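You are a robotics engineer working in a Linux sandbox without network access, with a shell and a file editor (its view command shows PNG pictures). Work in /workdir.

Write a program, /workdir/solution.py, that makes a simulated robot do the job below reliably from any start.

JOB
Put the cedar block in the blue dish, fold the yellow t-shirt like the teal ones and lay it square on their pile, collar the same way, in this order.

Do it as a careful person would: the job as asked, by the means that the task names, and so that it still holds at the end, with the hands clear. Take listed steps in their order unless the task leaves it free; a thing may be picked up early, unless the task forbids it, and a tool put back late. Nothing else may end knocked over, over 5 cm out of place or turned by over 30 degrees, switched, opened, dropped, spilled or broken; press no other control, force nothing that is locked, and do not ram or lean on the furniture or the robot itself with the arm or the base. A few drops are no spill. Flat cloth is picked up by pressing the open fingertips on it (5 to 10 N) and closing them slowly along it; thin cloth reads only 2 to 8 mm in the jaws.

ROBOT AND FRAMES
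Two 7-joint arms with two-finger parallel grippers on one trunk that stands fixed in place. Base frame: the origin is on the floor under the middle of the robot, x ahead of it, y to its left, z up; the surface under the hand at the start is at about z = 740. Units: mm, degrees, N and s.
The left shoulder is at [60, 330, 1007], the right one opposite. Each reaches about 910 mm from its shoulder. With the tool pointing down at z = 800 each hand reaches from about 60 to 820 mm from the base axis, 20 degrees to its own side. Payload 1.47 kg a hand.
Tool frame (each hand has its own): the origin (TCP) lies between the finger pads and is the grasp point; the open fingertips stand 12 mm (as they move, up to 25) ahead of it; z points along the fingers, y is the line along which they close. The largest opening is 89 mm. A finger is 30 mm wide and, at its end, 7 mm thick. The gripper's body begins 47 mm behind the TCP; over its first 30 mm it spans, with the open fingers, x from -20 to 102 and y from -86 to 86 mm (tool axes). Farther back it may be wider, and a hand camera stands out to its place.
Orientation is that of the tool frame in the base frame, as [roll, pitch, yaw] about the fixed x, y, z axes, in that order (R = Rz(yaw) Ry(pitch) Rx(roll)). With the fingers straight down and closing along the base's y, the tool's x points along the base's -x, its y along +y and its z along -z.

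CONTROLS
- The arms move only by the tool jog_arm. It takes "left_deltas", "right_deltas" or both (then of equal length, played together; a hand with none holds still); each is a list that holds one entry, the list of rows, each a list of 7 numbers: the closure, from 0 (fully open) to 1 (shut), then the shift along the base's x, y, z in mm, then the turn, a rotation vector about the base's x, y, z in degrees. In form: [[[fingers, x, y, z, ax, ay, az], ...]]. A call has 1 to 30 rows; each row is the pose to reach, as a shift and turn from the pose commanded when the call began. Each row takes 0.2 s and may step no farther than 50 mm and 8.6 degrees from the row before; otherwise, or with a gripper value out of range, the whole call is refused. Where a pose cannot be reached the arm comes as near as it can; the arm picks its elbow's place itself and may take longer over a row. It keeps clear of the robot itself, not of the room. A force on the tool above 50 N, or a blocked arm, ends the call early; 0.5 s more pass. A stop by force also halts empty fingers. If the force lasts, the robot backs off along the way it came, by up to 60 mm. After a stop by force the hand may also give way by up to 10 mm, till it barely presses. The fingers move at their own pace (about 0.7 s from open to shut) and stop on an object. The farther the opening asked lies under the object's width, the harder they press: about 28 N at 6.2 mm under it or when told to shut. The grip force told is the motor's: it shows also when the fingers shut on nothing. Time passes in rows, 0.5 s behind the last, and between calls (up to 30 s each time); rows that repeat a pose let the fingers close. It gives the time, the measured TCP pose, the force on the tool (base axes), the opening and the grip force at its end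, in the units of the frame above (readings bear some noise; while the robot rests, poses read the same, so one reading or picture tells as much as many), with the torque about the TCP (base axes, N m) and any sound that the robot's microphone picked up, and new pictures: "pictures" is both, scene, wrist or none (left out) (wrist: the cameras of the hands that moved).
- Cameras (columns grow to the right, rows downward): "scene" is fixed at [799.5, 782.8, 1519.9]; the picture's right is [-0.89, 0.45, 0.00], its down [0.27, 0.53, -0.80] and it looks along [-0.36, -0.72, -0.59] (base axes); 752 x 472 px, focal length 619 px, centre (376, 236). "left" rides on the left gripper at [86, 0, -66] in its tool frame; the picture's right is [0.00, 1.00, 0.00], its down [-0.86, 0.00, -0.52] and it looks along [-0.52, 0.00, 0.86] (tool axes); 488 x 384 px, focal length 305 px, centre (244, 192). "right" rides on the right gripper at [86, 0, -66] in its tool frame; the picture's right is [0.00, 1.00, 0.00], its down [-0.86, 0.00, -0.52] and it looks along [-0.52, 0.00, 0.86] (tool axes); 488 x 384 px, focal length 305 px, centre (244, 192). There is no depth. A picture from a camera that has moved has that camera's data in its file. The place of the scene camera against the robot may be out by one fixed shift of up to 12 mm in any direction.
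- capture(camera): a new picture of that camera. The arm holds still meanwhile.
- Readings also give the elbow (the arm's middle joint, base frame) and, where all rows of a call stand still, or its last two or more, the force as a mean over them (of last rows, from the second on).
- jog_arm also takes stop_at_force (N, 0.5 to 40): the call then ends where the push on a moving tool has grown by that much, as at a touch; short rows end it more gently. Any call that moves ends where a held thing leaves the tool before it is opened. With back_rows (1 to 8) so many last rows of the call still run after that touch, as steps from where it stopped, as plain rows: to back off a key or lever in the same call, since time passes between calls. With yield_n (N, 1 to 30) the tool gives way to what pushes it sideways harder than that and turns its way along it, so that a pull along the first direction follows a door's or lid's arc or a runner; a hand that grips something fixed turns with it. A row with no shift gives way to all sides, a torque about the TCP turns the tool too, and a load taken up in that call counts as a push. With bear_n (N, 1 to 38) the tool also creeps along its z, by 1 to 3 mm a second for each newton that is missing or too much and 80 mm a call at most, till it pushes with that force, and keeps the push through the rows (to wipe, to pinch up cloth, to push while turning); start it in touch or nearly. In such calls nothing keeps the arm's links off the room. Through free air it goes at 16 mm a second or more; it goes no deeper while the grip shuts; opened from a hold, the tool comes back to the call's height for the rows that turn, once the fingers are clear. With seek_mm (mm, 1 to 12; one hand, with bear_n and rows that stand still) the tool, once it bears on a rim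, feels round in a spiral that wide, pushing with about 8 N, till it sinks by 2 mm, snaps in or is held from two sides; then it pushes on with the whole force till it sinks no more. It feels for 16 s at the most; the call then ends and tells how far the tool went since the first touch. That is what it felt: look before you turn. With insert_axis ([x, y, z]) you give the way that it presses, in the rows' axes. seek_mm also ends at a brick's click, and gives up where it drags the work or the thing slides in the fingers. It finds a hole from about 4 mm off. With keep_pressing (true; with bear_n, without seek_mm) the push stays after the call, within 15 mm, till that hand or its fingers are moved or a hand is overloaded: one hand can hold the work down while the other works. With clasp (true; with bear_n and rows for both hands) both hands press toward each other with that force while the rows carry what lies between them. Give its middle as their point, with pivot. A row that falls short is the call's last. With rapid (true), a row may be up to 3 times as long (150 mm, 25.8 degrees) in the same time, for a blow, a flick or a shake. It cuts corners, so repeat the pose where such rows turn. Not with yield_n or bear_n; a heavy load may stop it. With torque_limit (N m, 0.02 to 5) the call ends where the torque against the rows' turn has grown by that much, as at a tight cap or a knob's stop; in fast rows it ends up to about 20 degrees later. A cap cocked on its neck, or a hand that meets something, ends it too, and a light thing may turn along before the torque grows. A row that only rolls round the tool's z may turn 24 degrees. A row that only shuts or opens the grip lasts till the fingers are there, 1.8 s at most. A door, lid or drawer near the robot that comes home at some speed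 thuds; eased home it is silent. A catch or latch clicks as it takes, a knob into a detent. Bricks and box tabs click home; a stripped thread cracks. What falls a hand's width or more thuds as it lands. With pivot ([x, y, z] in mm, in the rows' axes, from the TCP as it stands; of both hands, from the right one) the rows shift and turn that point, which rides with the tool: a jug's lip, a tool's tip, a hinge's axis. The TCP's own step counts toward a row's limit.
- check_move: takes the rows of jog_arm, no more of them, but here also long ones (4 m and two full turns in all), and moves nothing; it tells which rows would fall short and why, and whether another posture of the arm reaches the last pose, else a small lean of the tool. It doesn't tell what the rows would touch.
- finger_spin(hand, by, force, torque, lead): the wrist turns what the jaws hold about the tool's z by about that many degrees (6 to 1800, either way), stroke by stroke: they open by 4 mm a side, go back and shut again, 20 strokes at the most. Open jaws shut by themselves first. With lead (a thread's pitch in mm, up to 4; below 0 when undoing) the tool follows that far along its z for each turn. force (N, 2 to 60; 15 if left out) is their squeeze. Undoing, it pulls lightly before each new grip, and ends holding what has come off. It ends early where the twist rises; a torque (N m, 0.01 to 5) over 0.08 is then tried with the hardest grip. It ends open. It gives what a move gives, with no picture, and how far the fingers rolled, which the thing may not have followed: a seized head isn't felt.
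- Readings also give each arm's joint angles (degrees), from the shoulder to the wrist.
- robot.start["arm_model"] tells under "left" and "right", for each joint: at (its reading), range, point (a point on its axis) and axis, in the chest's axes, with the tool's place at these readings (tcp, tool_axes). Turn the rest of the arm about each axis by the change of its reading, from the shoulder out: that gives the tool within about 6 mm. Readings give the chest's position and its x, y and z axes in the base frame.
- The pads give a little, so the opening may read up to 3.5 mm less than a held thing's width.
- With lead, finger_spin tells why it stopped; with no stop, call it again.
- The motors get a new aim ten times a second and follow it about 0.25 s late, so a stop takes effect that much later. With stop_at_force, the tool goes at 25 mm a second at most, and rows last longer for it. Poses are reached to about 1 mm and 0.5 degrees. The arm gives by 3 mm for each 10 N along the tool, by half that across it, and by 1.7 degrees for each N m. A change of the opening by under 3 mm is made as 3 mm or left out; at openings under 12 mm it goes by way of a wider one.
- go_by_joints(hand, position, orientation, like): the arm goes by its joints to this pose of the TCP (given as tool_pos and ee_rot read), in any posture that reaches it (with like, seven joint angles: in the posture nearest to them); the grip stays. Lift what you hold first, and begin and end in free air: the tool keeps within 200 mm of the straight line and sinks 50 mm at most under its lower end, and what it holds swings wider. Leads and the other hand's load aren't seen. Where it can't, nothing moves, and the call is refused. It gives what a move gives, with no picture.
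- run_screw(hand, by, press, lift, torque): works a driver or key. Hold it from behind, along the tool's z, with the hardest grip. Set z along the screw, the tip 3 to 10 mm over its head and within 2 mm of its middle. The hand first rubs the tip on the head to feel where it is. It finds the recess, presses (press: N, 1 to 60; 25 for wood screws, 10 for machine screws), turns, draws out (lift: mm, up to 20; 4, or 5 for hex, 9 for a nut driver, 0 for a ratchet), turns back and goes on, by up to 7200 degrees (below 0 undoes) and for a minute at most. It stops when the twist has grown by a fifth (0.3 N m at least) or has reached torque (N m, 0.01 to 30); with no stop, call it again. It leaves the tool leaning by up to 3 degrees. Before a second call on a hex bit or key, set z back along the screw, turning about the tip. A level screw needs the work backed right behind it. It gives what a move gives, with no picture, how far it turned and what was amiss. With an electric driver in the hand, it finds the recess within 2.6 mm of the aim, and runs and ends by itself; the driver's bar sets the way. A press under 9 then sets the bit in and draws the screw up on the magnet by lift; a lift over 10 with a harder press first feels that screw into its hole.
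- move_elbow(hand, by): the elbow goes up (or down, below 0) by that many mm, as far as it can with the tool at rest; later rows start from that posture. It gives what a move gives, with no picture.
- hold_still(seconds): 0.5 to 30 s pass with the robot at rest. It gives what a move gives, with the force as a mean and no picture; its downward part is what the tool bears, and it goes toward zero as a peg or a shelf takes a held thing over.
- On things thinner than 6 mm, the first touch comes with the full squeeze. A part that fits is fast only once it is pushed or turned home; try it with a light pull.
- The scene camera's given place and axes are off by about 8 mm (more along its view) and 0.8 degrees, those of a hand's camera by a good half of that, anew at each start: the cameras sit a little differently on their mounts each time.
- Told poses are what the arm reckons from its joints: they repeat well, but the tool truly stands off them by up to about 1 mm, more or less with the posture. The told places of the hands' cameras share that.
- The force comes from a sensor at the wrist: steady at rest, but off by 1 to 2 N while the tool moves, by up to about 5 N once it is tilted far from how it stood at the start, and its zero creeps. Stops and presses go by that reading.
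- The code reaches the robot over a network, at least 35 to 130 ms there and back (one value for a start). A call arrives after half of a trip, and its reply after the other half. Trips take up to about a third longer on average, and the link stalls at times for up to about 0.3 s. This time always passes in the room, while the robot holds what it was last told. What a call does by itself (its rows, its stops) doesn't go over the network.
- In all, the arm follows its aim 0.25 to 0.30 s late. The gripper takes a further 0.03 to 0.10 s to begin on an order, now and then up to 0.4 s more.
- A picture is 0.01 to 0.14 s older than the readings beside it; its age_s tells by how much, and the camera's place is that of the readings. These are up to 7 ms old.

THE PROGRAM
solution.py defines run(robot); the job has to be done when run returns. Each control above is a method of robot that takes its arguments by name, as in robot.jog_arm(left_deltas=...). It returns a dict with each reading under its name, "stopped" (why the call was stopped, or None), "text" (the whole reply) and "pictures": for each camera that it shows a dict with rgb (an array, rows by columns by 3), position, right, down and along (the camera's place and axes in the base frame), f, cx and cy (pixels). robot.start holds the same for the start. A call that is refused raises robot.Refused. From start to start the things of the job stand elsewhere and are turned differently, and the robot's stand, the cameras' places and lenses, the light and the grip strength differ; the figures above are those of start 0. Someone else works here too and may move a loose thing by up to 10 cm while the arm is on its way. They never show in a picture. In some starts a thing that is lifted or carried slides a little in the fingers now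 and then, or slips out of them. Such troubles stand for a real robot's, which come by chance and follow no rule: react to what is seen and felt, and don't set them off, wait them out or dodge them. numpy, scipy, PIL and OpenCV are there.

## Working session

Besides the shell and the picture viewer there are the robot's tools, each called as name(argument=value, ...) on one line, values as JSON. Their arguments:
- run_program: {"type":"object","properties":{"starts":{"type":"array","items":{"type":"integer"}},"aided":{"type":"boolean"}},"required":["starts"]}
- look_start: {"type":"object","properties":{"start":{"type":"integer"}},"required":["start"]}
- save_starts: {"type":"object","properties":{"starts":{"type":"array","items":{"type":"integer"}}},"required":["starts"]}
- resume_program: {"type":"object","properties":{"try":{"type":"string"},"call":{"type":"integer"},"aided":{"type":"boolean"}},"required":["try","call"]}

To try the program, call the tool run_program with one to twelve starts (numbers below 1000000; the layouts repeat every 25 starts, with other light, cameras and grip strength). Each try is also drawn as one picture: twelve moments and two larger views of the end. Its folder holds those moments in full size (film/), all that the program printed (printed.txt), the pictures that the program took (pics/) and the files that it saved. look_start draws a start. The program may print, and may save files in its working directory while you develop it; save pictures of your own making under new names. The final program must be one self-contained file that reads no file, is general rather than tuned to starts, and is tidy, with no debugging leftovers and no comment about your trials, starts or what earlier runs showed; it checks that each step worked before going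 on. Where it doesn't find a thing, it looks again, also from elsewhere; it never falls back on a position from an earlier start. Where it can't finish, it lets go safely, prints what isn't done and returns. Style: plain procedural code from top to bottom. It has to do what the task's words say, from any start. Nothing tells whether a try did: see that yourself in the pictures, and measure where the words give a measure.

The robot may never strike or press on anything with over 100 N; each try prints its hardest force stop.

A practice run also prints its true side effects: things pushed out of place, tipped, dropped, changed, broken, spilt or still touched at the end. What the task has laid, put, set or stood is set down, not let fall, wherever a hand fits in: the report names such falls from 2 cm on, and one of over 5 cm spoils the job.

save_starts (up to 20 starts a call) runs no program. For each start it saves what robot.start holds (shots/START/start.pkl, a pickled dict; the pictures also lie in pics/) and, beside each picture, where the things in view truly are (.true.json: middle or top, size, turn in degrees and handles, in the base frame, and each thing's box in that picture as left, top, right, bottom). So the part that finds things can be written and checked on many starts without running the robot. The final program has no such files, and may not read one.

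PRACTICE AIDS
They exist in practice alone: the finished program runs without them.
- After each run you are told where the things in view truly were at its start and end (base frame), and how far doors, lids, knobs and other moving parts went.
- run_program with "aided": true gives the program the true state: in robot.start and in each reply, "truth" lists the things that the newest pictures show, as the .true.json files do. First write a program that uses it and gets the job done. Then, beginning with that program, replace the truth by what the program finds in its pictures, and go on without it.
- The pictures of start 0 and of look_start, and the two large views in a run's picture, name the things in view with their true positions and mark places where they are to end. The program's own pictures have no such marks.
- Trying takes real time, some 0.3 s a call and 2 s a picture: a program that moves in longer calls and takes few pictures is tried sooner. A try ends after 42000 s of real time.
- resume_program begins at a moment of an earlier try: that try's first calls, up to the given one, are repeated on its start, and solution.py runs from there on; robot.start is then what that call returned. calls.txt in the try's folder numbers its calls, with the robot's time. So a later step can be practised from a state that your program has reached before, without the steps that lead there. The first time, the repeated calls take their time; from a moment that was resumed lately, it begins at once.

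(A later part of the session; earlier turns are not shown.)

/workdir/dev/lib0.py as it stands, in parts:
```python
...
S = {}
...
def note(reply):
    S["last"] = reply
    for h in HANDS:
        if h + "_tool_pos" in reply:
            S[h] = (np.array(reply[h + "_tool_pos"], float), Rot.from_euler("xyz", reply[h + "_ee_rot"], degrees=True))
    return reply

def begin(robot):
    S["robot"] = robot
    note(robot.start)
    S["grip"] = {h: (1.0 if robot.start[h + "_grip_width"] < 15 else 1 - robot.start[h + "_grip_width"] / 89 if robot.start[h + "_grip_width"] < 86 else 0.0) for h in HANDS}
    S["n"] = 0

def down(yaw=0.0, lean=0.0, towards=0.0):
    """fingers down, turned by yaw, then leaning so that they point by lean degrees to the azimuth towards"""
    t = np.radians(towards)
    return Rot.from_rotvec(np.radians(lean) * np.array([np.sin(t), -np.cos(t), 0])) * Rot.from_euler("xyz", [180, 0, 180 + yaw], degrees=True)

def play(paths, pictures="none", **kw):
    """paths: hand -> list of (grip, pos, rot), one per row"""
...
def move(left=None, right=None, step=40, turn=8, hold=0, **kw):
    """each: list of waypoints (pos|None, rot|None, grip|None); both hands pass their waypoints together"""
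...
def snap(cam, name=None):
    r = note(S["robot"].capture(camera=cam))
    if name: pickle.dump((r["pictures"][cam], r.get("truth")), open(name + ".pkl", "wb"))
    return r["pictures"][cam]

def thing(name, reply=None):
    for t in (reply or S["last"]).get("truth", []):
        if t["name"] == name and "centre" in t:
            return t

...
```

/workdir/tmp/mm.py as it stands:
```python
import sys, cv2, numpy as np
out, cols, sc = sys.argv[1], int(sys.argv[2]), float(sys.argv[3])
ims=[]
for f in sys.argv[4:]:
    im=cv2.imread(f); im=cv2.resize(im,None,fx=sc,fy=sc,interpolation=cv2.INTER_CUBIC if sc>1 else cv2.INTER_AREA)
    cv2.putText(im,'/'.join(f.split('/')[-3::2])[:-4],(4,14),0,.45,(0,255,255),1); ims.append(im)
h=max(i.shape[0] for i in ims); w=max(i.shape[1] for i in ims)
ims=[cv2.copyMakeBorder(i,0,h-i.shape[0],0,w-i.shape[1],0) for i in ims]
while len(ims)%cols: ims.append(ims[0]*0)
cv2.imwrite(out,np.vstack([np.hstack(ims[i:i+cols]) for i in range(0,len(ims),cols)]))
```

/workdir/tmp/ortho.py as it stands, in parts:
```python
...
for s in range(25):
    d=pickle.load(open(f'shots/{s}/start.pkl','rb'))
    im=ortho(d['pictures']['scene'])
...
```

```bash
cd /workdir; cat > dev/lib1.py <<'E'

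SHOULDER = {"left": np.array([60., 330, 1007]), "right": np.array([60., -330, 1007])}
CAM = np.array([[0, 1, 0], [-0.857, 0, -0.515], [-0.515, 0, 0.857]]).T
LOG = open("log.txt", "w")
def log(*a):
    print(*a, file=LOG, flush=True)
def tell(tag, h="right"):
    r = S["last"]
    log(f"[{tag}] t={r.get('time_s')} real={time.time()-S.setdefault('t0',time.time()):.0f}", h[0], r.get(h+"_tool_pos"), r.get(h+"_ee_rot"), "F", r.get(h+"_contact_force"), "w", r.get(h+"_grip_width"), "J", r.get(h+"_joint angles"), r.get("stopped") or "")
    t = thing("yellow t-shirt")
    if t and r.get("pictures"): log("     own", np.int_(t["own_corners"]).tolist(), "neck", t["neck"], "open", t["lies_open"], "top", t["top_z"], list(r["pictures"]))

def pose(p, yaw=0.0, h="right", lean=None, lim=628):
    """fingers down, camera on the side yaw; leaning outward as far as reach needs"""
    d = np.array(p, float) - SHOULDER[h]
    r, az = np.hypot(d[0], d[1]), np.degrees(np.arctan2(d[1], d[0]))
    if lean is None:
        for lean in range(0, 90):
            a = np.radians(lean)
            if np.hypot(r - 76 * np.cos(a) - 247 * np.sin(a), d[2] - 76 * np.sin(a) + 247 * np.cos(a)) < lim:
                break
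    return down(180 + yaw, lean, az)

def view_pose(cam, target, image_down):
    a = np.array(target, float) - cam; a /= np.linalg.norm(a)
    d = np.array(image_down, float); d -= (d @ a) * a; d /= np.linalg.norm(d)
    R = Rot.from_matrix(np.column_stack([np.cross(d, a), d, a]) @ np.linalg.inv(CAM))
    return np.array(cam, float) - R.apply([86, 0, -66]), R

def joints_to(h, p, R, like):
    return note(S["robot"].go_by_joints(hand=h, position=[float(v) for v in p], orientation=[float(v) for v in R.as_euler("xyz", degrees=True)], like=like))

def tip(width):
    return 25 - 13 * (width / 89) ** 2

def way(pts, yaw, grip=None, h="right"):
    out = []
    last = S[h][0]
    for p in pts:
        p = np.array(p, float)
        n = max(1, int(np.linalg.norm(p - last) / 160))
        for i in range(1, n + 1):
            q = last + (p - last) * i / n
            out.append((q, pose(q, yaw, h), grip))
        last = p
    return out

def pinch(xy, yaw, width=50, z=742, force=7, rows=5):
    g = 1 - width / 89
    p = np.array([*xy, z + tip(width) + 3])
    R = pose(p, yaw)
    move(right=[(p + [0, 0, 130], R, g), (p + [0, 0, 25], R, g), (p, R, g)], step=48); tell("over")
    p, R = S["right"]
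    play({"right": [(g, p, R)] * 2 + [(g + (1 - g) * i / rows, p, R) for i in range(1, rows + 1)] + [(1.0, p, R)]}, bear_n=force, pictures="wrist"); tell("pinched")

def top_look(c, z=1230):
    cam = np.array([min(c[0], 560), c[1], z])
    p, R = view_pose(cam, [c[0], c[1], 740], [-1, 0, 0])
    here = S["right"][0]
    move(right=[(here + [0, 0, 70], None, None), (p, R, 0.0)], step=50, turn=8.5, pictures="both"); tell("top look")

def setup(robot):
    begin(robot)
    p, R = view_pose(np.array([430., 330, 1130]), [600, -380, 980], [0, 0, -1])
    joints_to("left", [400, 480, 1100], down(180), [-15, -30, 0, 110, 0, 80, 0]); tell("l0", "left")
    joints_to("right", [430, -380, 1130], down(180, 20), [-5, -35, 0, 115, 0, 70, 0]); tell("r0")
    joints_to("left", p, R, [20, -40, 0, 120, 0, 60, 0]); tell("l1", "left")

def heap_frame(robot):
    sh = thing("yellow t-shirt", robot.start)
    c = np.array(sh["centre"][:2]); n = np.array(sh["neck"][:2]) - c
    a = np.arctan2(n[1], n[0]) - np.radians(-133.5)
    M = np.array([[np.cos(a), -np.sin(a)], [np.sin(a), np.cos(a)]])
    return c, np.degrees(a), lambda x, y: c + M @ np.array([x - 624, y + 431])

def both_look(tag):
    p, R = S["left"]
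    play({"left": [(0.0, p, R)], "right": [(S["grip"]["right"], *S["right"])]}, pictures="both"); tell(tag)

def which(robot):
    c = thing("yellow t-shirt", robot.start)["centre"]
    L = {0:(624,-431),1:(627,-432),2:(630,-214),3:(700,-471),4:(674,-701),5:(591,-368),6:(688,-166),7:(621,-540),8:(696,-486),9:(635,-459),10:(729,-373),11:(826,-330),12:(565,-755),13:(539,-323),14:(592,-444),15:(628,-376),16:(673,-662),17:(797,-485),18:(633,-347),19:(665,-436),20:(676,-392),21:(770,-311),22:(549,-436),23:(814,-493),24:(678,-480)}
    return min(L, key=lambda k: np.hypot(L[k][0] - c[0], L[k][1] - c[1]))
E
cat > dev/e3.py <<'E'
def run(robot):
    k = which(robot)
    setup(robot)
    c, a, H = heap_frame(robot)
    top_look([620, c[1]])
    y = c[1] + 40
    def hang_lay(yaw, top, shake=False, x0=760, x1=380, y0=y, y1=y):
        p = S["right"][0]
        move(right=way([p + [0, 0, 130], [600, y, top]], yaw), step=50)
        snap("left"); tell("hang")
        if shake:
            p, R = S["right"]
            play({"right": [(1.0, p + [0, 0, dz], R) for dz in (-130, -130, 0, 0, -130, -130, 0, 0)]}, rapid=True); tell("shaken")
            snap("left"); tell("hang2")
        move(right=way([[x0, y0, top - 40]], 0), step=50)
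        snap("left"); tell("hang3")
        move(right=way([[x1 + (x0 - x1) * .5, (y0 + y1) / 2, (top + 740) / 2]], 0), step=45)
        snap("left"); tell("half")
        move(right=way([[x1, y1, 775]], 0) + [(None, None, 0.4), (None, None, 0.4)], step=45); tell("laid")
        top_look([620, y])
    if k == 0:      # neck, closing along y
        pinch(H(556, -498), a); hang_lay(a, 1330)
    if k == 1:      # sleeve A, closing across the end
        pinch(H(530, -423), a - 90); hang_lay(a - 90, 1420, x0=720, x1=420, y0=y - 200, y1=y + 180)
    if k == 15:     # neck, closing across the top edge, shaken
        pinch(H(545, -496), a - 90); hang_lay(a - 90, 1350, True)
    if k == 22:     # sleeve B
        pinch(H(703, -385), a - 60, z=746); hang_lay(a - 60, 1420, True, x0=720, x1=380, y0=y - 200, y1=y + 180)
    if k == 14:     # hem corner
        pinch(H(622, -345), a - 60); hang_lay(a - 60, 1420, True, x0=720, x1=380, y0=y - 200, y1=y + 180)
    if k == 20:     # drags along the table
        pinch(H(535, -423), a)
        q = H(330, -400)
        move(right=way([S["right"][0] + [-30, 0, 40], [*q, 790], [*q, 772]], a) + [(None, None, 0.4), (None, None, 0.4)], step=45); tell("laid")
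        top_look([620, y])
        pinch(thing("yellow t-shirt")["neck"][:2], a)
        q = H(560, -690)
        move(right=way([S["right"][0] + [0, -30, 40], [*q, 800], [*q, 780]], a) + [(None, None, 0.4), (None, None, 0.4)], step=45); tell("laid")
        top_look([620, y])
E
cat dev/lib0.py dev/lib1.py dev/e3.py > solution.py; python3 -c "import solution"; rm -f log.txt
```

```text
(no output)
```

run_program(starts=[0,1,15,22,14,20], aided=true)

```text
start 0: the program ran to its end; ended at 33 s after 14 calls; force stops 0; side effects: none; picture: runs/006_start0/film.png
truly, at the start (base frame, mm): cedar block middle [618.0, 11.0, 791.0], turned -66.0 degrees; blue dish top [479.0, 289.0, 744.0], turned 80.0 degrees; yellow t-shirt middle [624.0, -431.0, 775.0], its own corners (two of the hem, then the upper outer ends) [[647.0, -354.0, 742.0], [647.0, -432.0, 741.0], [524.0, -423.0, 741.0], [709.0, -390.0, 743.0]], the middle of its top edge [551.0, -508.0, 742.0], 17% lying open; blue dish middle [479.0, 289.0, 749.0], turned 170.0 degrees
truly, at the end (base frame, mm): cedar block middle [618.0, 11.0, 791.0], turned -66.0 degrees; blue dish top [479.0, 289.0, 744.0], turned 80.0 degrees; yellow t-shirt middle [573.0, -370.0, 767.0], its own corners (two of the hem, then the upper outer ends) [[730.0, -376.0, 742.0], [663.0, -377.0, 741.0], [526.0, -371.0, 742.0], [572.0, -402.0, 741.0]], the middle of its top edge [381.0, -403.0, 747.0], 22% lying open; blue dish middle [479.0, 289.0, 749.0], turned 170.0 degrees; folded teal t-shirt middle [613.0, 7.0, 771.0], turned -76.0 degrees; folded teal t-shirt middle [624.0, 20.0, 750.0], turned -79.0 degrees

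start 1: the program ran to its end; ended at 36 s after 14 calls; force stops 0; side effects: none; picture: runs/006_start1/film.png
truly, at the start (base frame, mm): cedar block middle [561.0, 11.0, 791.0], turned -81.0 degrees; blue dish top [589.0, 219.0, 744.0], turned 103.0 degrees; yellow t-shirt middle [627.0, -432.0, 775.0], its own corners (two of the hem, then the upper outer ends) [[625.0, -351.0, 742.0], [649.0, -426.0, 741.0], [530.0, -456.0, 741.0], [695.0, -366.0, 743.0]], the middle of its top edge [582.0, -528.0, 742.0], 17% lying open; folded teal t-shirt middle [555.0, 9.0, 771.0], turned -91.0 degrees; folded teal t-shirt middle [564.0, 10.0, 750.0], turned -94.0 degrees; blue dish middle [589.0, 219.0, 749.0], turned -167.0 degrees
truly, at the end (base frame, mm): cedar block middle [561.0, 11.0, 791.0], turned -81.0 degrees; blue dish top [589.0, 219.0, 744.0], turned 103.0 degrees; yellow t-shirt middle [531.0, -321.0, 761.0], its own corners (two of the hem, then the upper outer ends) [[480.0, -348.0, 747.0], [467.0, -364.0, 753.0], [409.0, -245.0, 756.0], [558.0, -471.0, 744.0]], the middle of its top edge [576.0, -437.0, 753.0], 26% lying open; blue dish middle [589.0, 219.0, 749.0], turned -167.0 degrees; folded teal t-shirt middle [555.0, 9.0, 771.0], turned -91.0 degrees; folded teal t-shirt middle [564.0, 10.0, 750.0], turned -94.0 degrees

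start 15: the program ran to its end; ended at 38 s after 16 calls; force stops 0; side effects: none; picture: runs/006_start15/film.png
truly, at the start (base frame, mm): cedar block middle [612.0, 35.0, 791.0], turned -48.0 degrees; blue dish top [648.0, 270.0, 744.0], turned 71.0 degrees; yellow t-shirt middle [628.0, -376.0, 776.0], its own corners (two of the hem, then the upper outer ends) [[650.0, -298.0, 742.0], [651.0, -376.0, 741.0], [528.0, -371.0, 741.0], [712.0, -332.0, 743.0]], the middle of its top edge [557.0, -455.0, 742.0], 17% lying open; folded teal t-shirt middle [609.0, 30.0, 771.0], turned -59.0 degrees; folded teal t-shirt middle [615.0, 39.0, 750.0], turned -61.0 degrees; blue dish middle [648.0, 270.0, 749.0], turned 161.0 degrees
truly, at the end (base frame, mm): cedar block middle [612.0, 35.0, 791.0], turned -48.0 degrees; blue dish top [648.0, 270.0, 744.0], turned 71.0 degrees; yellow t-shirt middle [568.0, -331.0, 761.0], its own corners (two of the hem, then the upper outer ends) [[790.0, -294.0, 750.0], [731.0, -335.0, 742.0], [501.0, -324.0, 741.0], [628.0, -369.0, 745.0]], the middle of its top edge [394.0, -353.0, 742.0], 26% lying open; blue dish middle [648.0, 270.0, 749.0], turned 161.0 degrees; folded teal t-shirt middle [609.0, 30.0, 771.0], turned -59.0 degrees; folded teal t-shirt middle [615.0, 39.0, 750.0], turned -61.0 degrees

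start 22: the program ran to its end; ended at 37 s after 16 calls; force stops 0; side effects: none; picture: runs/006_start22/film.png
truly, at the start (base frame, mm): cedar block middle [554.0, 27.0, 791.0], turned -55.0 degrees; blue dish top [489.0, 251.0, 744.0], turned 78.0 degrees; yellow t-shirt middle [549.0, -436.0, 775.0], its own corners (two of the hem, then the upper outer ends) [[571.0, -358.0, 742.0], [572.0, -436.0, 741.0], [449.0, -430.0, 741.0], [634.0, -392.0, 743.0]], the middle of its top edge [478.0, -514.0, 742.0], 17% lying open; folded teal t-shirt middle [550.0, 22.0, 771.0], turned -66.0 degrees; folded teal t-shirt middle [557.0, 31.0, 750.0], turned -69.0 degrees; blue dish middle [489.0, 251.0, 749.0], turned 168.0 degrees
truly, at the end (base frame, mm): cedar block middle [554.0, 27.0, 791.0], turned -55.0 degrees; blue dish top [489.0, 251.0, 744.0], turned 78.0 degrees; yellow t-shirt middle [450.0, -338.0, 759.0], its own corners (two of the hem, then the upper outer ends) [[432.0, -333.0, 742.0], [464.0, -474.0, 742.0], [561.0, -446.0, 742.0], [389.0, -215.0, 741.0]], the middle of its top edge [532.0, -344.0, 742.0], 28% lying open; blue dish middle [489.0, 251.0, 749.0], turned 168.0 degrees; folded teal t-shirt middle [550.0, 22.0, 771.0], turned -66.0 degrees; folded teal t-shirt middle [557.0, 31.0, 750.0], turned -69.0 degrees

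start 14: the program ran to its end; ended at 37 s after 16 calls; force stops 0; side effects: none; picture: runs/006_start14/film.png
truly, at the start (base frame, mm): cedar block middle [527.0, 41.0, 791.0], turned -96.0 degrees; blue dish top [429.0, 268.0, 744.0], turned 71.0 degrees; yellow t-shirt middle [592.0, -444.0, 775.0], its own corners (two of the hem, then the upper outer ends) [[593.0, -363.0, 742.0], [614.0, -439.0, 741.0], [494.0, -464.0, 741.0], [662.0, -381.0, 743.0]], the middle of its top edge [543.0, -539.0, 742.0], 17% lying open; folded teal t-shirt middle [521.0, 40.0, 771.0], turned -107.0 degrees; folded teal t-shirt middle [531.0, 40.0, 750.0], turned -109.0 degrees; blue dish middle [429.0, 268.0, 749.0], turned 161.0 degrees
truly, at the end (base frame, mm): cedar block middle [527.0, 41.0, 791.0], turned -96.0 degrees; blue dish top [429.0, 268.0, 744.0], turned 71.0 degrees; yellow t-shirt middle [491.0, -336.0, 760.0], its own corners (two of the hem, then the upper outer ends) [[412.0, -224.0, 756.0], [511.0, -368.0, 741.0], [578.0, -487.0, 741.0], [465.0, -296.0, 741.0]], the middle of its top edge [597.0, -378.0, 742.0], 27% lying open; blue dish middle [429.0, 268.0, 749.0], turned 161.0 degrees; folded teal t-shirt middle [521.0, 40.0, 771.0], turned -107.0 degrees; folded teal t-shirt middle [531.0, 40.0, 750.0], turned -109.0 degrees

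start 20: the program ran to its end; ended at 33 s after 12 calls; force stops 0; side effects: none; picture: runs/006_start20/film.png
truly, at the start (base frame, mm): cedar block middle [633.0, 77.0, 791.0], turned -79.0 degrees; blue dish top [433.0, 311.0, 744.0], turned 86.0 degrees; yellow t-shirt middle [676.0, -392.0, 775.0], its own corners (two of the hem, then the upper outer ends) [[672.0, -312.0, 742.0], [698.0, -385.0, 741.0], [580.0, -419.0, 741.0], [742.0, -325.0, 743.0]], the middle of its top edge [634.0, -490.0, 742.0], 17% lying open; folded teal t-shirt middle [627.0, 75.0, 771.0], turned -90.0 degrees; blue dish middle [433.0, 311.0, 749.0], turned 176.0 degrees; folded teal t-shirt middle [636.0, 78.0, 750.0], turned -93.0 degrees
truly, at the end (base frame, mm): cedar block middle [633.0, 77.0, 791.0], turned -79.0 degrees; blue dish top [433.0, 311.0, 744.0], turned 86.0 degrees; yellow t-shirt middle [512.0, -435.0, 765.0], its own corners (two of the hem, then the upper outer ends) [[526.0, -351.0, 742.0], [503.0, -435.0, 741.0], [375.0, -461.0, 755.0], [696.0, -325.0, 750.0]], the middle of its top edge [576.0, -543.0, 742.0], 32% lying open; blue dish middle [433.0, 311.0, 749.0], turned 176.0 degrees; folded teal t-shirt middle [627.0, 75.0, 771.0], turned -90.0 degrees; folded teal t-shirt middle [636.0, 78.0, 750.0], turned -93.0 degrees
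stopped: stopped in row 3 (right hand): the held thing left the tool; the commanded pose is now the measured one
```

```bash
cd /workdir; ls runs | tail -6; ls runs/006_start0 runs/006_start0/pics; cat runs/006_start0/log.txt
```

```text
006_start0
006_start1
006_start14
006_start15
006_start20
006_start22
runs/006_start0:
calls.txt
film
film.png
log.txt
pics
printed.txt
solution.py

runs/006_start0/pics:
000_left.json
000_left.png
000_right.json
000_right.png
000_scene.json
000_scene.png
005_right.json
005_right.png
005_scene.json
005_scene.png
007_right.json
007_right.png
010_left.json
010_left.png
013_left.json
013_left.png
015_left.json
015_left.png
018_right.json
018_right.png
018_scene.json
018_scene.png
[l0] t=4.1 real=-0 l [399.8, 480.6, 1100.1] [-179.9, -0.1, 0.1] F [0.2, 0.0, 0.1] w 88.7 J [-0.6, -21.8, -18.4, 115.4, -6.8, 85.3, -17.2] 
[r0] t=8.3 real=12 r [430.0, -380.0, 1130.7] [-179.9, -19.9, 0.0] F [0.0, -0.2, -1.5] w 88.7 J [-15.1, -35.5, 3.8, 128.1, 6.8, 68.0, -13.2] 
[l1] t=11.6 real=20 l [451.5, 241.4, 1070.1] [-0.6, -70.5, 104.1] F [-0.6, -0.4, -0.1] w 88.7 J [72.0, -44.3, -92.0, 144.3, 69.9, 73.9, -139.6] 
[top look] t=13.6 real=26 r [532.1, -431.3, 1124.2] [179.8, -38.3, 0.0] F [0.5, -0.2, -2.7] w 88.7 J [-12.3, -25.2, -2.1, 131.2, 13.1, 37.3, -22.3] 
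     own [[647, -354, 742], [647, -432, 741], [524, -423, 741], [709, -390, 743]] neck [551.0, -508.0, 742.0] open 0.17 top 868.0 ['scene', 'right']
[over] t=16.1 real=69 r [557.8, -498.3, 768.2] [-179.7, -0.1, -0.1] F [-1.0, -0.2, 5.0] w 49.9 J [-15.6, 27.6, -3.3, 115.6, 3.0, 36.9, -20.8] 
[pinched] t=19.4 real=200 r [558.6, -497.3, 769.5] [-179.7, -0.3, 0.2] F [0.0, 0.8, 5.8] w 4.7 J [-15.6, 27.4, -3.1, 115.7, 3.0, 36.8, -20.9] 
     own [[647, -354, 742], [647, -432, 741], [525, -426, 741], [709, -390, 743]] neck [550.0, -504.0, 741.0] open 0.17 top 852.0 ['right']
[hang] t=None real=353 r None None F None w None J None 
     own [[696, -356, 912], [647, -371, 936], [604, -407, 1139], [612, -416, 1084]] neck [603.0, -399.0, 1297.0] open 0.09 top 1345.0 ['left']
[hang3] t=None real=433 r None None F None w None J None 
     own [[864, -369, 886], [809, -383, 907], [766, -411, 1113], [776, -418, 1059]] neck [774.0, -399.0, 1263.0] open 0.09 top 1315.0 ['left']
[half] t=None real=534 r None None F None w None J None 
     own [[730, -376, 742], [662, -378, 741], [569, -372, 830], [580, -402, 773]] neck [561.0, -397.0, 1006.0] open 0.11 top 1042.0 ['left']
[laid] t=30.0 real=649 r [380.1, -390.9, 774.0] [180.0, 0.3, 0.0] F [0.0, -0.1, 0.0] w 52.7 J [-8.3, -2.4, -2.5, 158.3, -0.5, 24.4, -10.4] 
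[top look] t=32.5 real=664 r [532.9, -390.1, 1125.0] [-179.8, -37.9, -0.1] F [0.9, -0.5, -2.8] w 88.7 J [-4.2, -26.7, -4.1, 132.4, 5.8, 36.9, -11.9] 
     own [[730, -376, 742], [663, -377, 741], [526, -371, 742], [572, -402, 741]] neck [381.0, -403.0, 747.0] open 0.22 top 829.0 ['scene', 'right']
```

```bash
cd /workdir; F=""; for s in 0 1 15; do d=runs/006_start$s/pics; F="$F $(ls $d/*_left.png | tail -3) $(ls $d/*_right.png | tail -1)"; done; python3 tmp/mm.py tmp/a.png 4 1 $F;  F=""; for s in 22 14; do d=runs/006_start$s/pics; F="$F $(ls $d/*_left.png | tail -3) $(ls $d/*_right.png | tail -1)"; done; python3 tmp/mm.py tmp/b.png 4 1 $F $(ls runs/006_start20/pics/*_right.png | tail -4); for s in 1 15 22 14 20; do echo == $s; tail -n +6 runs/006_start$s/log.txt | cut -c1-170; done
```

```text
== 1
[over] t=15.6 real=68 r [538.2, -453.2, 769.3] [-179.3, -0.8, -71.7] F [0.6, 0.5, 6.6] w 51.2 J [-26.7, 22.9, 12.2, 124.0, -9.2, 32.8, 63.9] 
[pinched] t=19.6 real=234 r [538.2, -453.3, 771.9] [-179.3, -0.7, -71.8] F [1.0, 0.6, 7.2] w 4.4 J [-26.7, 22.7, 12.2, 123.9, -8.9, 33.3, 63.8] 
     own [[625, -351, 743], [641, -428, 741], [522, -459, 741], [695, -366, 743]] neck [579.0, -531.0, 742.0] open 0.18 top 849.0 ['right']
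[hang] t=None real=414 r None None F None w None J None 
     own [[582, -361, 1206], [554, -393, 1269], [607, -395, 1385], [630, -333, 999]] neck [588.0, -443.0, 1135.0] open 0.1 top 1417.0 ['left']
[hang3] t=None real=535 r None None F None w None J None 
     own [[705, -646, 1179], [732, -669, 1251], [739, -615, 1367], [698, -619, 967]] neck [788.0, -657.0, 1121.0] open 0.1 top 1396.0 ['left']
[half] t=None real=643 r None None F None w None J None 
     own [[531, -425, 856], [549, -458, 915], [569, -415, 1045], [560, -471, 744]] neck [599.0, -454.0, 786.0] open 0.11 top 1068.0 ['left']
[laid] t=32.8 real=720 r [419.5, -211.9, 775.3] [-180.0, -0.3, 0.0] F [0.0, -0.3, -0.2] w 53.6 J [-12.8, 6.2, 30.1, 148.2, -7.3, 26.4, 23.6] 
[top look] t=36.2 real=751 r [533.7, -391.7, 1124.1] [179.9, -37.7, 0.2] F [0.5, 0.3, -0.1] w 88.9 J [-18.7, -26.5, 8.2, 131.8, 16.2, 38.1, -19.9] 
     own [[480, -348, 747], [467, -364, 753], [409, -245, 756], [558, -471, 744]] neck [576.0, -437.0, 753.0] open 0.26 top 806.0 ['scene', 'right']
== 15
[over] t=16.1 real=60 r [553.1, -443.1, 769.2] [-179.5, -0.4, -88.5] F [1.1, 0.1, 5.8] w 50.8 J [-31.3, 25.7, 18.6, 120.6, -14.3, 35.1, 85.7] 
[pinched] t=19.8 real=198 r [553.4, -443.5, 770.3] [-179.7, -0.6, -88.4] F [1.3, 0.7, 6.7] w 3.2 J [-31.0, 25.6, 18.4, 120.4, -14.4, 35.5, 85.8] 
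     own [[650, -298, 742], [647, -378, 741], [526, -367, 741], [712, -338, 743]] neck [539.0, -452.0, 743.0] open 0.17 top 860.0 ['right']
[hang] t=None real=333 r None None F None w None J None 
     own [[673, -370, 847], [609, -335, 868], [620, -291, 1105], [572, -351, 1029]] neck [593.0, -345.0, 1310.0] open 0.09 top 1337.0 ['left']
[shaken] t=26.5 real=442 r [597.3, -335.8, 1347.2] [-150.4, -0.8, -89.0] F [0.6, -0.1, -0.9] w 3.2 J [-24.6, 7.4, 28.9, 54.7, -5.3, 89.2, 90.6] 
[hang2] t=None real=445 r None None F None w None J None 
     own [[671, -376, 845], [608, -356, 868], [609, -298, 1104], [570, -362, 1029]] neck [594.0, -345.0, 1310.0] open 0.08 top 1337.0 ['left']
[hang3] t=None real=545 r None None F None w None J None 
     own [[863, -311, 823], [815, -342, 843], [756, -313, 1068], [792, -390, 1014]] neck [779.0, -352.0, 1295.0] open 0.09 top 1312.0 ['left']
[half] t=None real=626 r None None F None w None J None 
     own [[790, -294, 750], [731, -335, 743], [510, -320, 800], [628, -368, 746]] neck [575.0, -350.0, 1007.0] open 0.16 top 1033.0 ['left']
[laid] t=35.2 real=699 r [380.8, -335.3, 775.3] [-180.0, 0.3, 0.1] F [0.7, -0.3, 0.2] w 53.6 J [-38.3, -4.4, 38.7, 159.1, 6.6, 24.7, -5.8] 
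[top look] t=37.8 real=731 r [532.9, -336.4, 1125.6] [-179.8, -37.8, -0.2] F [0.1, 0.1, 0.0] w 88.7 J [-31.1, -30.7, 25.1, 132.2, 24.5, 39.9, -18.5] 
     own [[790, -294, 750], [731, -335, 742], [501, -324, 741], [628, -369, 745]] neck [394.0, -353.0, 742.0] open 0.26 top 810.0 ['scene', 'right']
== 22
[over] t=14.5 real=64 r [628.2, -387.9, 772.7] [179.9, -0.5, -58.8] F [-0.6, 0.2, 5.6] w 49.6 J [-15.5, 34.5, 10.9, 103.7, -9.8, 42.5, 59.6] 
[pinched] t=17.9 real=222 r [629.0, -387.6, 774.5] [-179.6, -0.3, -59.1] F [0.2, 0.3, 6.9] w 7.6 J [-15.8, 34.2, 11.1, 104.0, -9.3, 42.2, 59.4] 
     own [[571, -357, 742], [572, -436, 741], [451, -431, 741], [643, -390, 741]] neck [491.0, -521.0, 742.0] open 0.17 top 857.0 ['right']
[hang] t=None real=447 r None None F None w None J None 
     own [[633, -336, 1149], [551, -377, 1019], [627, -396, 1016], [644, -392, 1375]] neck [646.0, -465.0, 1190.0] open 0.11 top 1414.0 ['left']
[shaken] t=24.8 real=587 r [597.4, -396.3, 1415.5] [-143.5, -25.4, -67.1] F [0.2, -0.1, -0.8] w 6.7 J [-18.8, 2.5, 12.7, 56.1, -1.1, 78.0, 52.0] 
[hang2] t=None real=593 r None None F None w None J None 
     own [[634, -333, 1149], [556, -375, 1017], [630, -391, 1014], [643, -391, 1375]] neck [648.0, -457.0, 1189.0] open 0.1 top 1414.0 ['left']
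[hang3] t=None real=695 r None None F None w None J None 
     own [[705, -569, 1111], [693, -662, 983], [745, -607, 983], [756, -582, 1337]] neck [803.0, -662.0, 1180.0] open 0.1 top 1392.0 ['left']
[half] t=None real=781 r None None F None w None J None 
     own [[488, -369, 818], [484, -477, 742], [560, -445, 741], [541, -380, 1023]] neck [584.0, -408.0, 832.0] open 0.11 top 1072.0 ['left']
[laid] t=34.0 real=870 r [380.5, -216.8, 775.9] [-179.8, 0.0, 0.0] F [-0.3, 0.2, 0.1] w 53.2 J [-12.6, -0.8, 32.2, 155.8, 1.5, 24.8, 18.2] 
[top look] t=36.6 real=885 r [532.9, -396.0, 1125.4] [179.9, -37.9, 0.4] F [0.4, 0.4, 0.2] w 88.5 J [-15.4, -26.4, 4.8, 131.8, 14.1, 37.9, -19.1] 
     own [[432, -333, 742], [464, -474, 742], [561, -446, 742], [389, -215, 741]] neck [532.0, -344.0, 742.0] open 0.28 top 806.0 ['scene', 'right']
== 14
[over] t=14.4 real=60 r [567.6, -361.6, 766.8] [179.9, -0.6, -44.0] F [-0.7, -0.1, 5.8] w 50.4 J [-14.2, 25.6, 10.8, 120.0, -8.9, 34.8, 46.9] 
[pinched] t=18.1 real=209 r [568.0, -362.2, 768.6] [-179.6, -0.6, -44.2] F [-1.2, 0.0, 6.7] w 8.0 J [-14.4, 25.3, 10.9, 120.2, -8.4, 34.5, 46.6] 
     own [[589, -378, 742], [614, -438, 741], [494, -463, 741], [662, -380, 743]] neck [543.0, -539.0, 742.0] open 0.17 top 859.0 ['right']
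[hang] t=None real=431 r None None F None w None J None 
     own [[632, -421, 1409], [653, -419, 1150], [606, -453, 1056], [655, -379, 1255]] neck [663.0, -466.0, 1188.0] open 0.12 top 1439.0 ['left']
[shaken] t=25.6 real=578 r [598.7, -403.9, 1416.6] [-151.0, -33.9, -52.6] F [0.0, -0.5, -1.0] w 7.2 J [-18.7, 3.4, 12.0, 54.6, -1.2, 78.6, 36.3] 
[hang2] t=None real=584 r None None F None w None J None 
     own [[633, -422, 1409], [656, -420, 1149], [611, -455, 1053], [653, -378, 1253]] neck [661.0, -469.0, 1186.0] open 0.12 top 1439.0 ['left']
[hang3] t=None real=680 r None None F None w None J None 
     own [[759, -608, 1385], [780, -588, 1136], [752, -620, 1042], [792, -556, 1223]] neck [799.0, -625.0, 1173.0] open 0.11 top 1414.0 ['left']
[half] t=None real=756 r None None F None w None J None 
     own [[574, -411, 1047], [534, -386, 800], [577, -487, 741], [548, -369, 876]] neck [597.0, -418.0, 810.0] open 0.11 top 1096.0 ['left']
[laid] t=34.5 real=835 r [380.4, -224.4, 774.7] [-179.7, 0.2, 0.3] F [0.1, -0.2, 0.0] w 53.2 J [-12.1, -0.9, 30.5, 156.1, 1.9, 24.7, 16.4] 
[top look] t=37.1 real=861 r [533.0, -405.0, 1126.3] [-179.9, -37.9, 0.0] F [0.1, -0.5, -0.4] w 88.8 J [-13.4, -26.0, 1.9, 131.4, 13.0, 37.9, -19.1] 
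     own [[412, -224, 756], [511, -368, 741], [578, -487, 741], [465, -296, 741]] neck [597.0, -378.0, 742.0] open 0.27 top 804.0 ['scene', 'right']
== 20
[over] t=14.2 real=56 r [591.2, -415.3, 766.5] [179.9, -0.3, 20.5] F [0.1, 0.0, 4.6] w 49.9 J [-10.5, 29.5, 1.4, 112.8, -1.0, 37.4, -29.0] 
[pinched] t=17.4 real=190 r [592.2, -416.3, 768.7] [179.6, -0.8, 20.5] F [0.6, -0.2, 6.5] w 8.7 J [-10.5, 29.1, 1.4, 113.1, -1.0, 36.9, -29.1] 
     own [[672, -312, 742], [698, -386, 741], [583, -419, 756], [742, -325, 743]] neck [634.0, -490.0, 742.0] open 0.16 top 854.0 ['right']
[laid] t=20.4 real=335 r [386.8, -463.9, 767.9] [-179.9, 0.7, 20.4] F [0.1, -0.1, 0.1] w 52.9 J [-18.6, 3.3, -3.6, 152.6, -0.5, 24.7, -42.0] 
[top look] t=22.9 real=379 r [533.7, -351.8, 1124.8] [-179.7, -37.8, -0.1] F [0.3, -0.4, 0.2] w 88.8 J [-13.2, -27.6, 8.4, 132.8, 11.3, 37.2, -11.1] 
     own [[526, -351, 742], [503, -435, 741], [374, -461, 755], [696, -325, 750]] neck [561.0, -552.0, 746.0] open 0.32 top 831.0 ['scene', 'right']
[over] t=25.7 real=409 r [563.3, -558.7, 774.5] [178.8, -0.5, 20.0] F [-1.3, -5.5, 12.4] w 52.0 J [-20.3, 30.4, -4.2, 109.9, 2.6, 38.6, -45.9] 
[pinched] t=29.1 real=527 r [562.1, -552.6, 779.8] [179.6, -0.2, 20.4] F [-0.4, -0.2, 7.1] w 0.0 J [-20.3, 29.6, -3.8, 109.9, 2.8, 40.1, -46.1] 
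     own [[526, -351, 742], [503, -435, 741], [375, -461, 755], [696, -325, 750]] neck [576.0, -542.0, 742.0] open 0.32 top 830.0 ['right']
[laid] t=30.3 real=549 r [571.5, -588.0, 814.4] [-179.8, -0.4, 20.4] F [-0.1, -0.2, 0.0] w 0.0 J [-23.2, 29.9, -4.2, 102.6, 3.4, 47.5, -49.5] stopped in row 3 (right hand
[top look] t=32.7 real=558 r [531.8, -351.6, 1124.3] [-180.0, -37.9, -0.3] F [0.2, -0.2, -0.1] w 88.8 J [-15.1, -28.2, 10.2, 133.2, 12.2, 37.1, -11.4] 
     own [[526, -351, 742], [503, -435, 741], [375, -461, 755], [696, -325, 750]] neck [576.0, -543.0, 742.0] open 0.32 top 830.0 ['scene', 'right']
```

View /workdir/tmp/a.png

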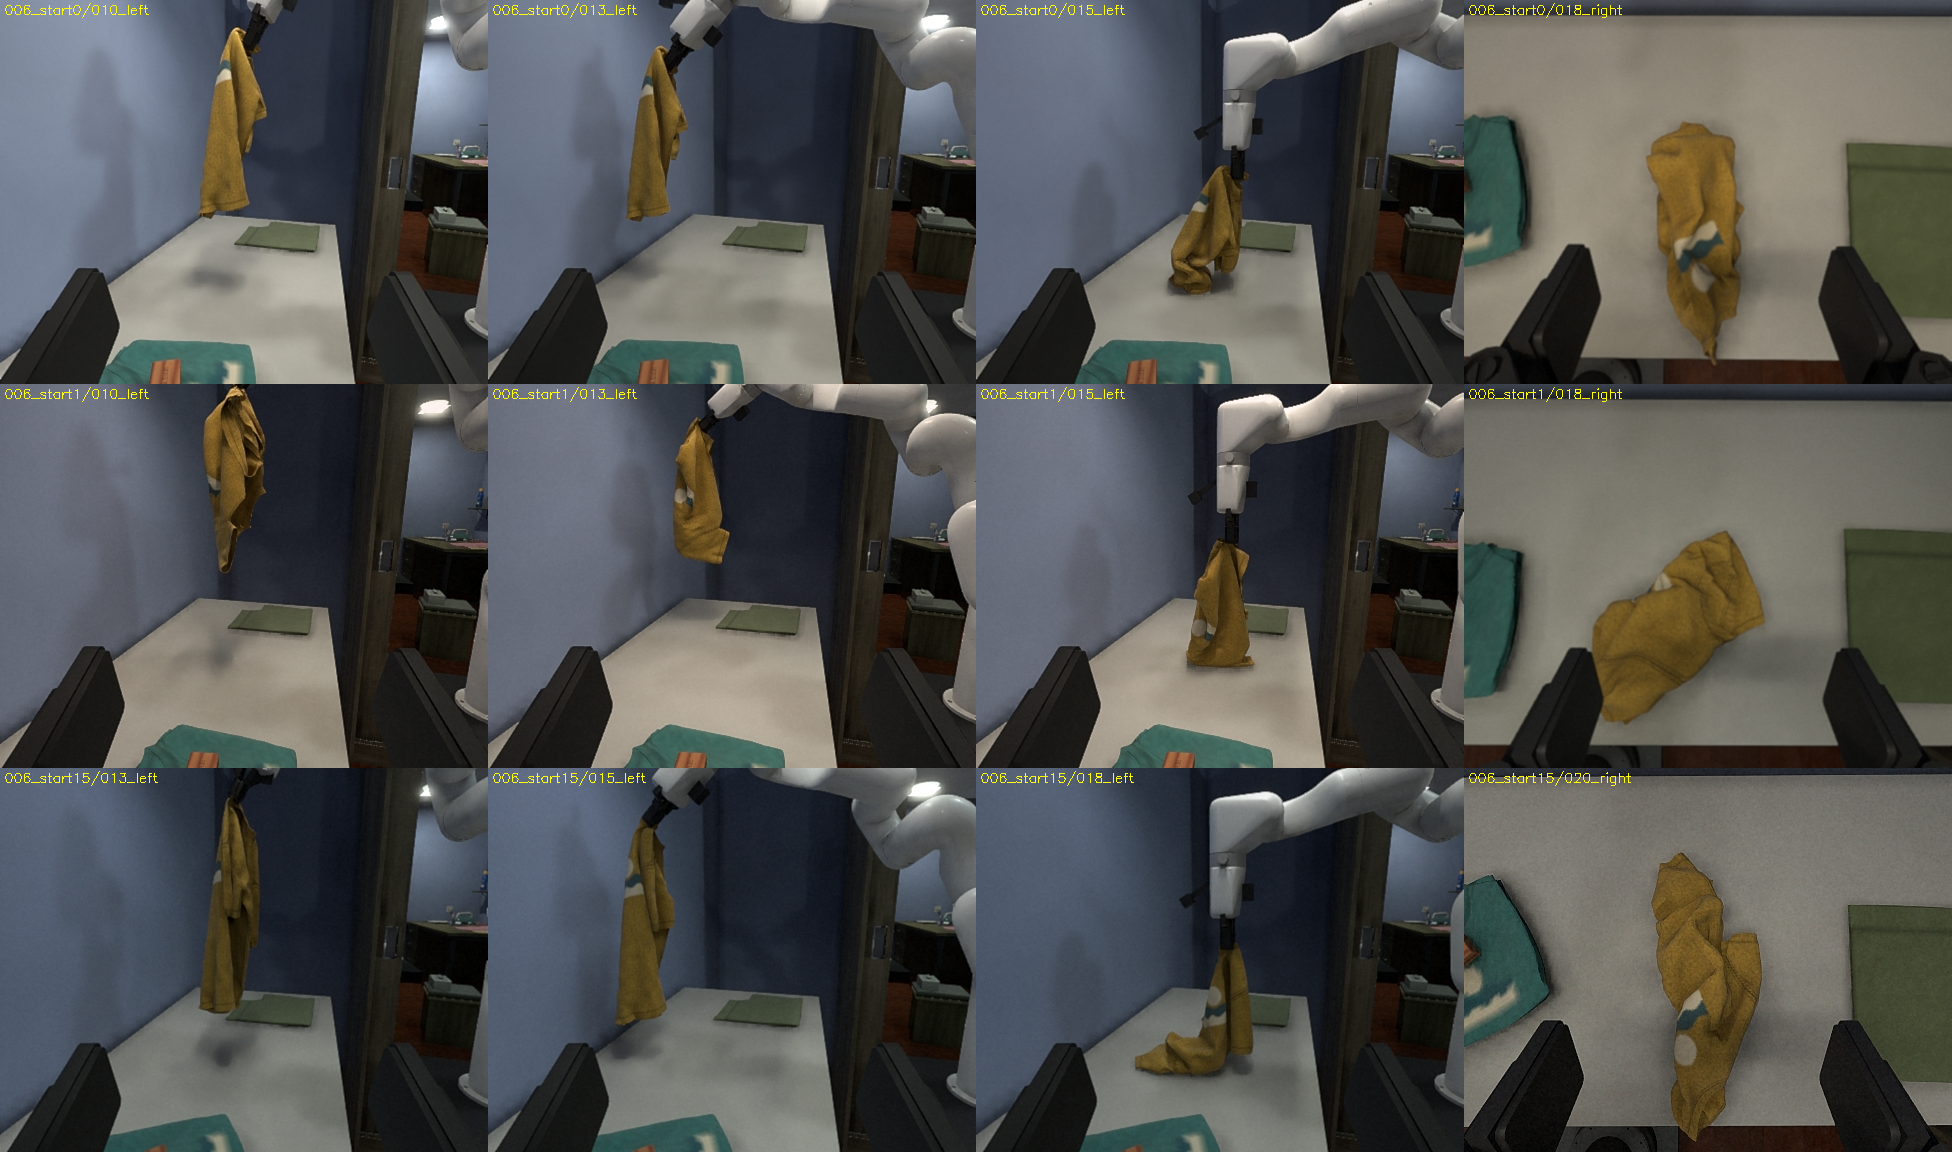

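View /workdir/tmp/b.png

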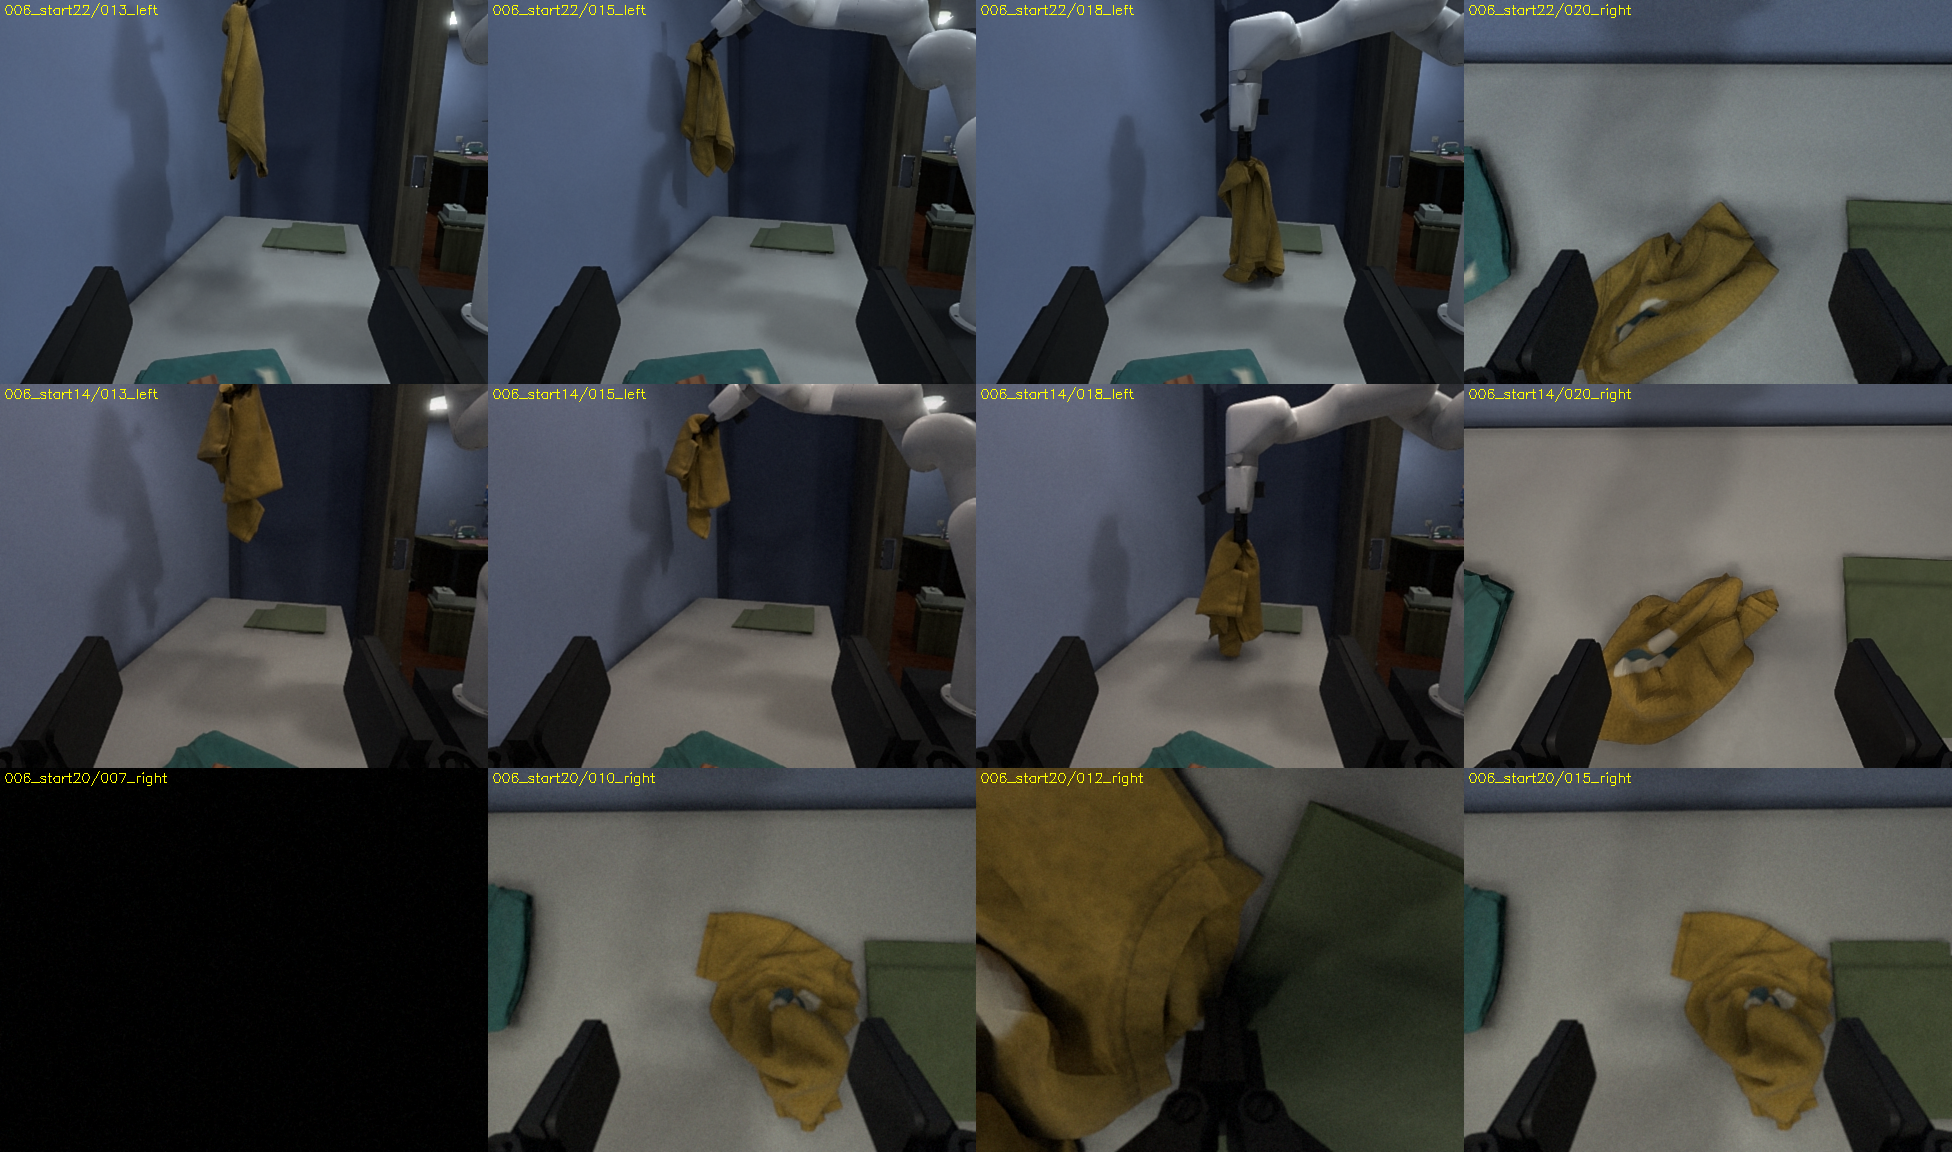

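```bash
cd /workdir; cat > tmp/col.py <<'E'
import pickle, numpy as np, cv2, json
def proj(p,P):
    P=np.array(P,float)-p['position']; d=P@p['along']
    return int(p['cx']+p['f']*(P@p['right'])/d), int(p['cy']+p['f']*(P@p['down'])/d)
for s in range(0,40,2):
    d=pickle.load(open(f'shots/{s}/start.pkl','rb'))
    T={}
    for c in ('scene','left','right'):
        for x in json.load(open(f'shots/{s}/pics/000_{c}.true.json'))['things']:
            if 'centre' in x: T[x['name']]=np.array(x['centre'])
    out=[]
    for cam in ('scene','right'):
        p=d['pictures'][cam]
        b=T['cedar block']
        for n,P in (('Y',T['yellow t-shirt']+[0,0,10]),('tab',b+[0,-230,-51]),('blk',b+[0,0,10]),('teal',b+[10,-75,-10]),('dish',T.get('blue dish',b*9))):
            u,v=proj(p,P)
            if 3<u<p['rgb'].shape[1]-3 and 3<v<p['rgb'].shape[0]-3: out.append(f"{n}{np.median(p['rgb'][v-3:v+4,u-3:u+4].reshape(-1,3),0).astype(int).tolist()}".replace(' ',''))
        out.append('|')
    print(s,*out)
E
python3 tmp/col.py
```

```text
0 Y[133,107,48] tab[165,166,156] blk[127,87,61] teal[54,91,85] dish[81,99,114] | Y[137,104,41] tab[174,165,147] teal[63,92,81] |
2 Y[94,80,40] tab[120,126,130] blk[82,57,44] teal[36,61,64] | Y[93,77,37] tab[142,148,150] teal[45,75,78] |
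4 Y[121,94,43] tab[150,145,144] blk[120,76,56] teal[85,85,79] dish[83,87,100] | Y[100,76,32] tab[149,139,130] blk[117,73,49] teal[55,84,80] |
6 Y[117,92,40] tab[131,131,128] blk[86,58,42] teal[39,66,66] dish[43,61,80] | Y[88,70,30] tab[133,133,128] blk[89,60,43] teal[39,66,64] |
8 Y[123,97,39] tab[141,140,127] blk[40,61,56] teal[46,77,71] dish[40,52,62] | Y[79,63,25] tab[153,153,141] teal[54,88,83] |
10 Y[101,81,38] tab[114,116,118] blk[107,71,54] teal[41,77,78] dish[55,69,88] | Y[69,55,28] tab[119,123,125] |
12 Y[68,51,21] tab[151,141,127] blk[117,70,45] teal[49,78,70] dish[46,55,64] | Y[81,59,24] tab[145,136,123] blk[112,70,44] teal[47,76,70] |
14 Y[72,54,20] tab[138,129,115] blk[97,55,35] teal[48,75,67] dish[40,53,64] | Y[94,72,31] tab[160,155,144] teal[54,88,83] |
16 Y[67,45,14] tab[184,171,151] blk[135,86,57] teal[56,87,75] dish[55,69,78] | Y[121,92,47] tab[177,165,148] blk[117,68,42] teal[17,16,15] |
18 Y[73,60,28] tab[166,166,162] blk[130,93,68] teal[61,100,99] dish[50,68,88] | Y[101,79,37] tab[176,173,166] |
20 Y[98,78,37] tab[141,139,128] blk[110,71,48] teal[47,76,71] dish[27,39,51] | Y[42,32,8] tab[135,134,124] blk[102,65,42] teal[13,15,14] |
22 Y[95,79,39] tab[124,130,136] blk[92,62,49] teal[40,72,77] dish[72,87,109] | Y[96,81,37] tab[136,145,145] teal[50,86,87] |
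24 Y[138,112,48] tab[166,167,158] blk[133,89,61] teal[53,95,90] dish[56,79,97] | Y[45,34,12] tab[156,159,150] |
26 Y[51,42,18] tab[146,157,167] blk[109,78,64] teal[49,94,101] dish[170,187,208] | Y[61,48,21] tab[154,159,161] blk[114,76,56] teal[53,92,95] |
28 Y[83,67,31] tab[134,136,134] blk[97,63,45] teal[41,73,72] dish[49,65,83] | Y[92,77,35] tab[143,151,153] blk[113,78,57] teal[48,86,88] |
30 Y[91,70,29] tab[145,139,125] blk[111,70,48] teal[60,94,84] dish[43,57,68] | Y[69,50,18] tab[141,135,121] |
32 Y[133,102,43] tab[151,146,135] blk[114,72,47] teal[49,77,72] dish[51,64,78] | Y[95,73,33] tab[158,153,142] teal[60,90,84] |
34 Y[120,89,34] tab[148,138,119] blk[109,65,39] teal[44,71,62] dish[43,53,61] | Y[116,87,34] tab[143,136,120] blk[114,71,45] teal[48,75,67] |
36 Y[145,113,45] tab[177,172,151] blk[137,85,53] teal[63,101,88] dish[53,68,78] | Y[116,89,35] tab[175,169,155] blk[140,89,57] teal[67,103,94] |
38 Y[103,85,39] tab[143,146,136] blk[129,84,56] teal[54,96,90] dish[44,64,81] | Y[131,103,41] tab[156,154,140] teal[62,103,93] |
```

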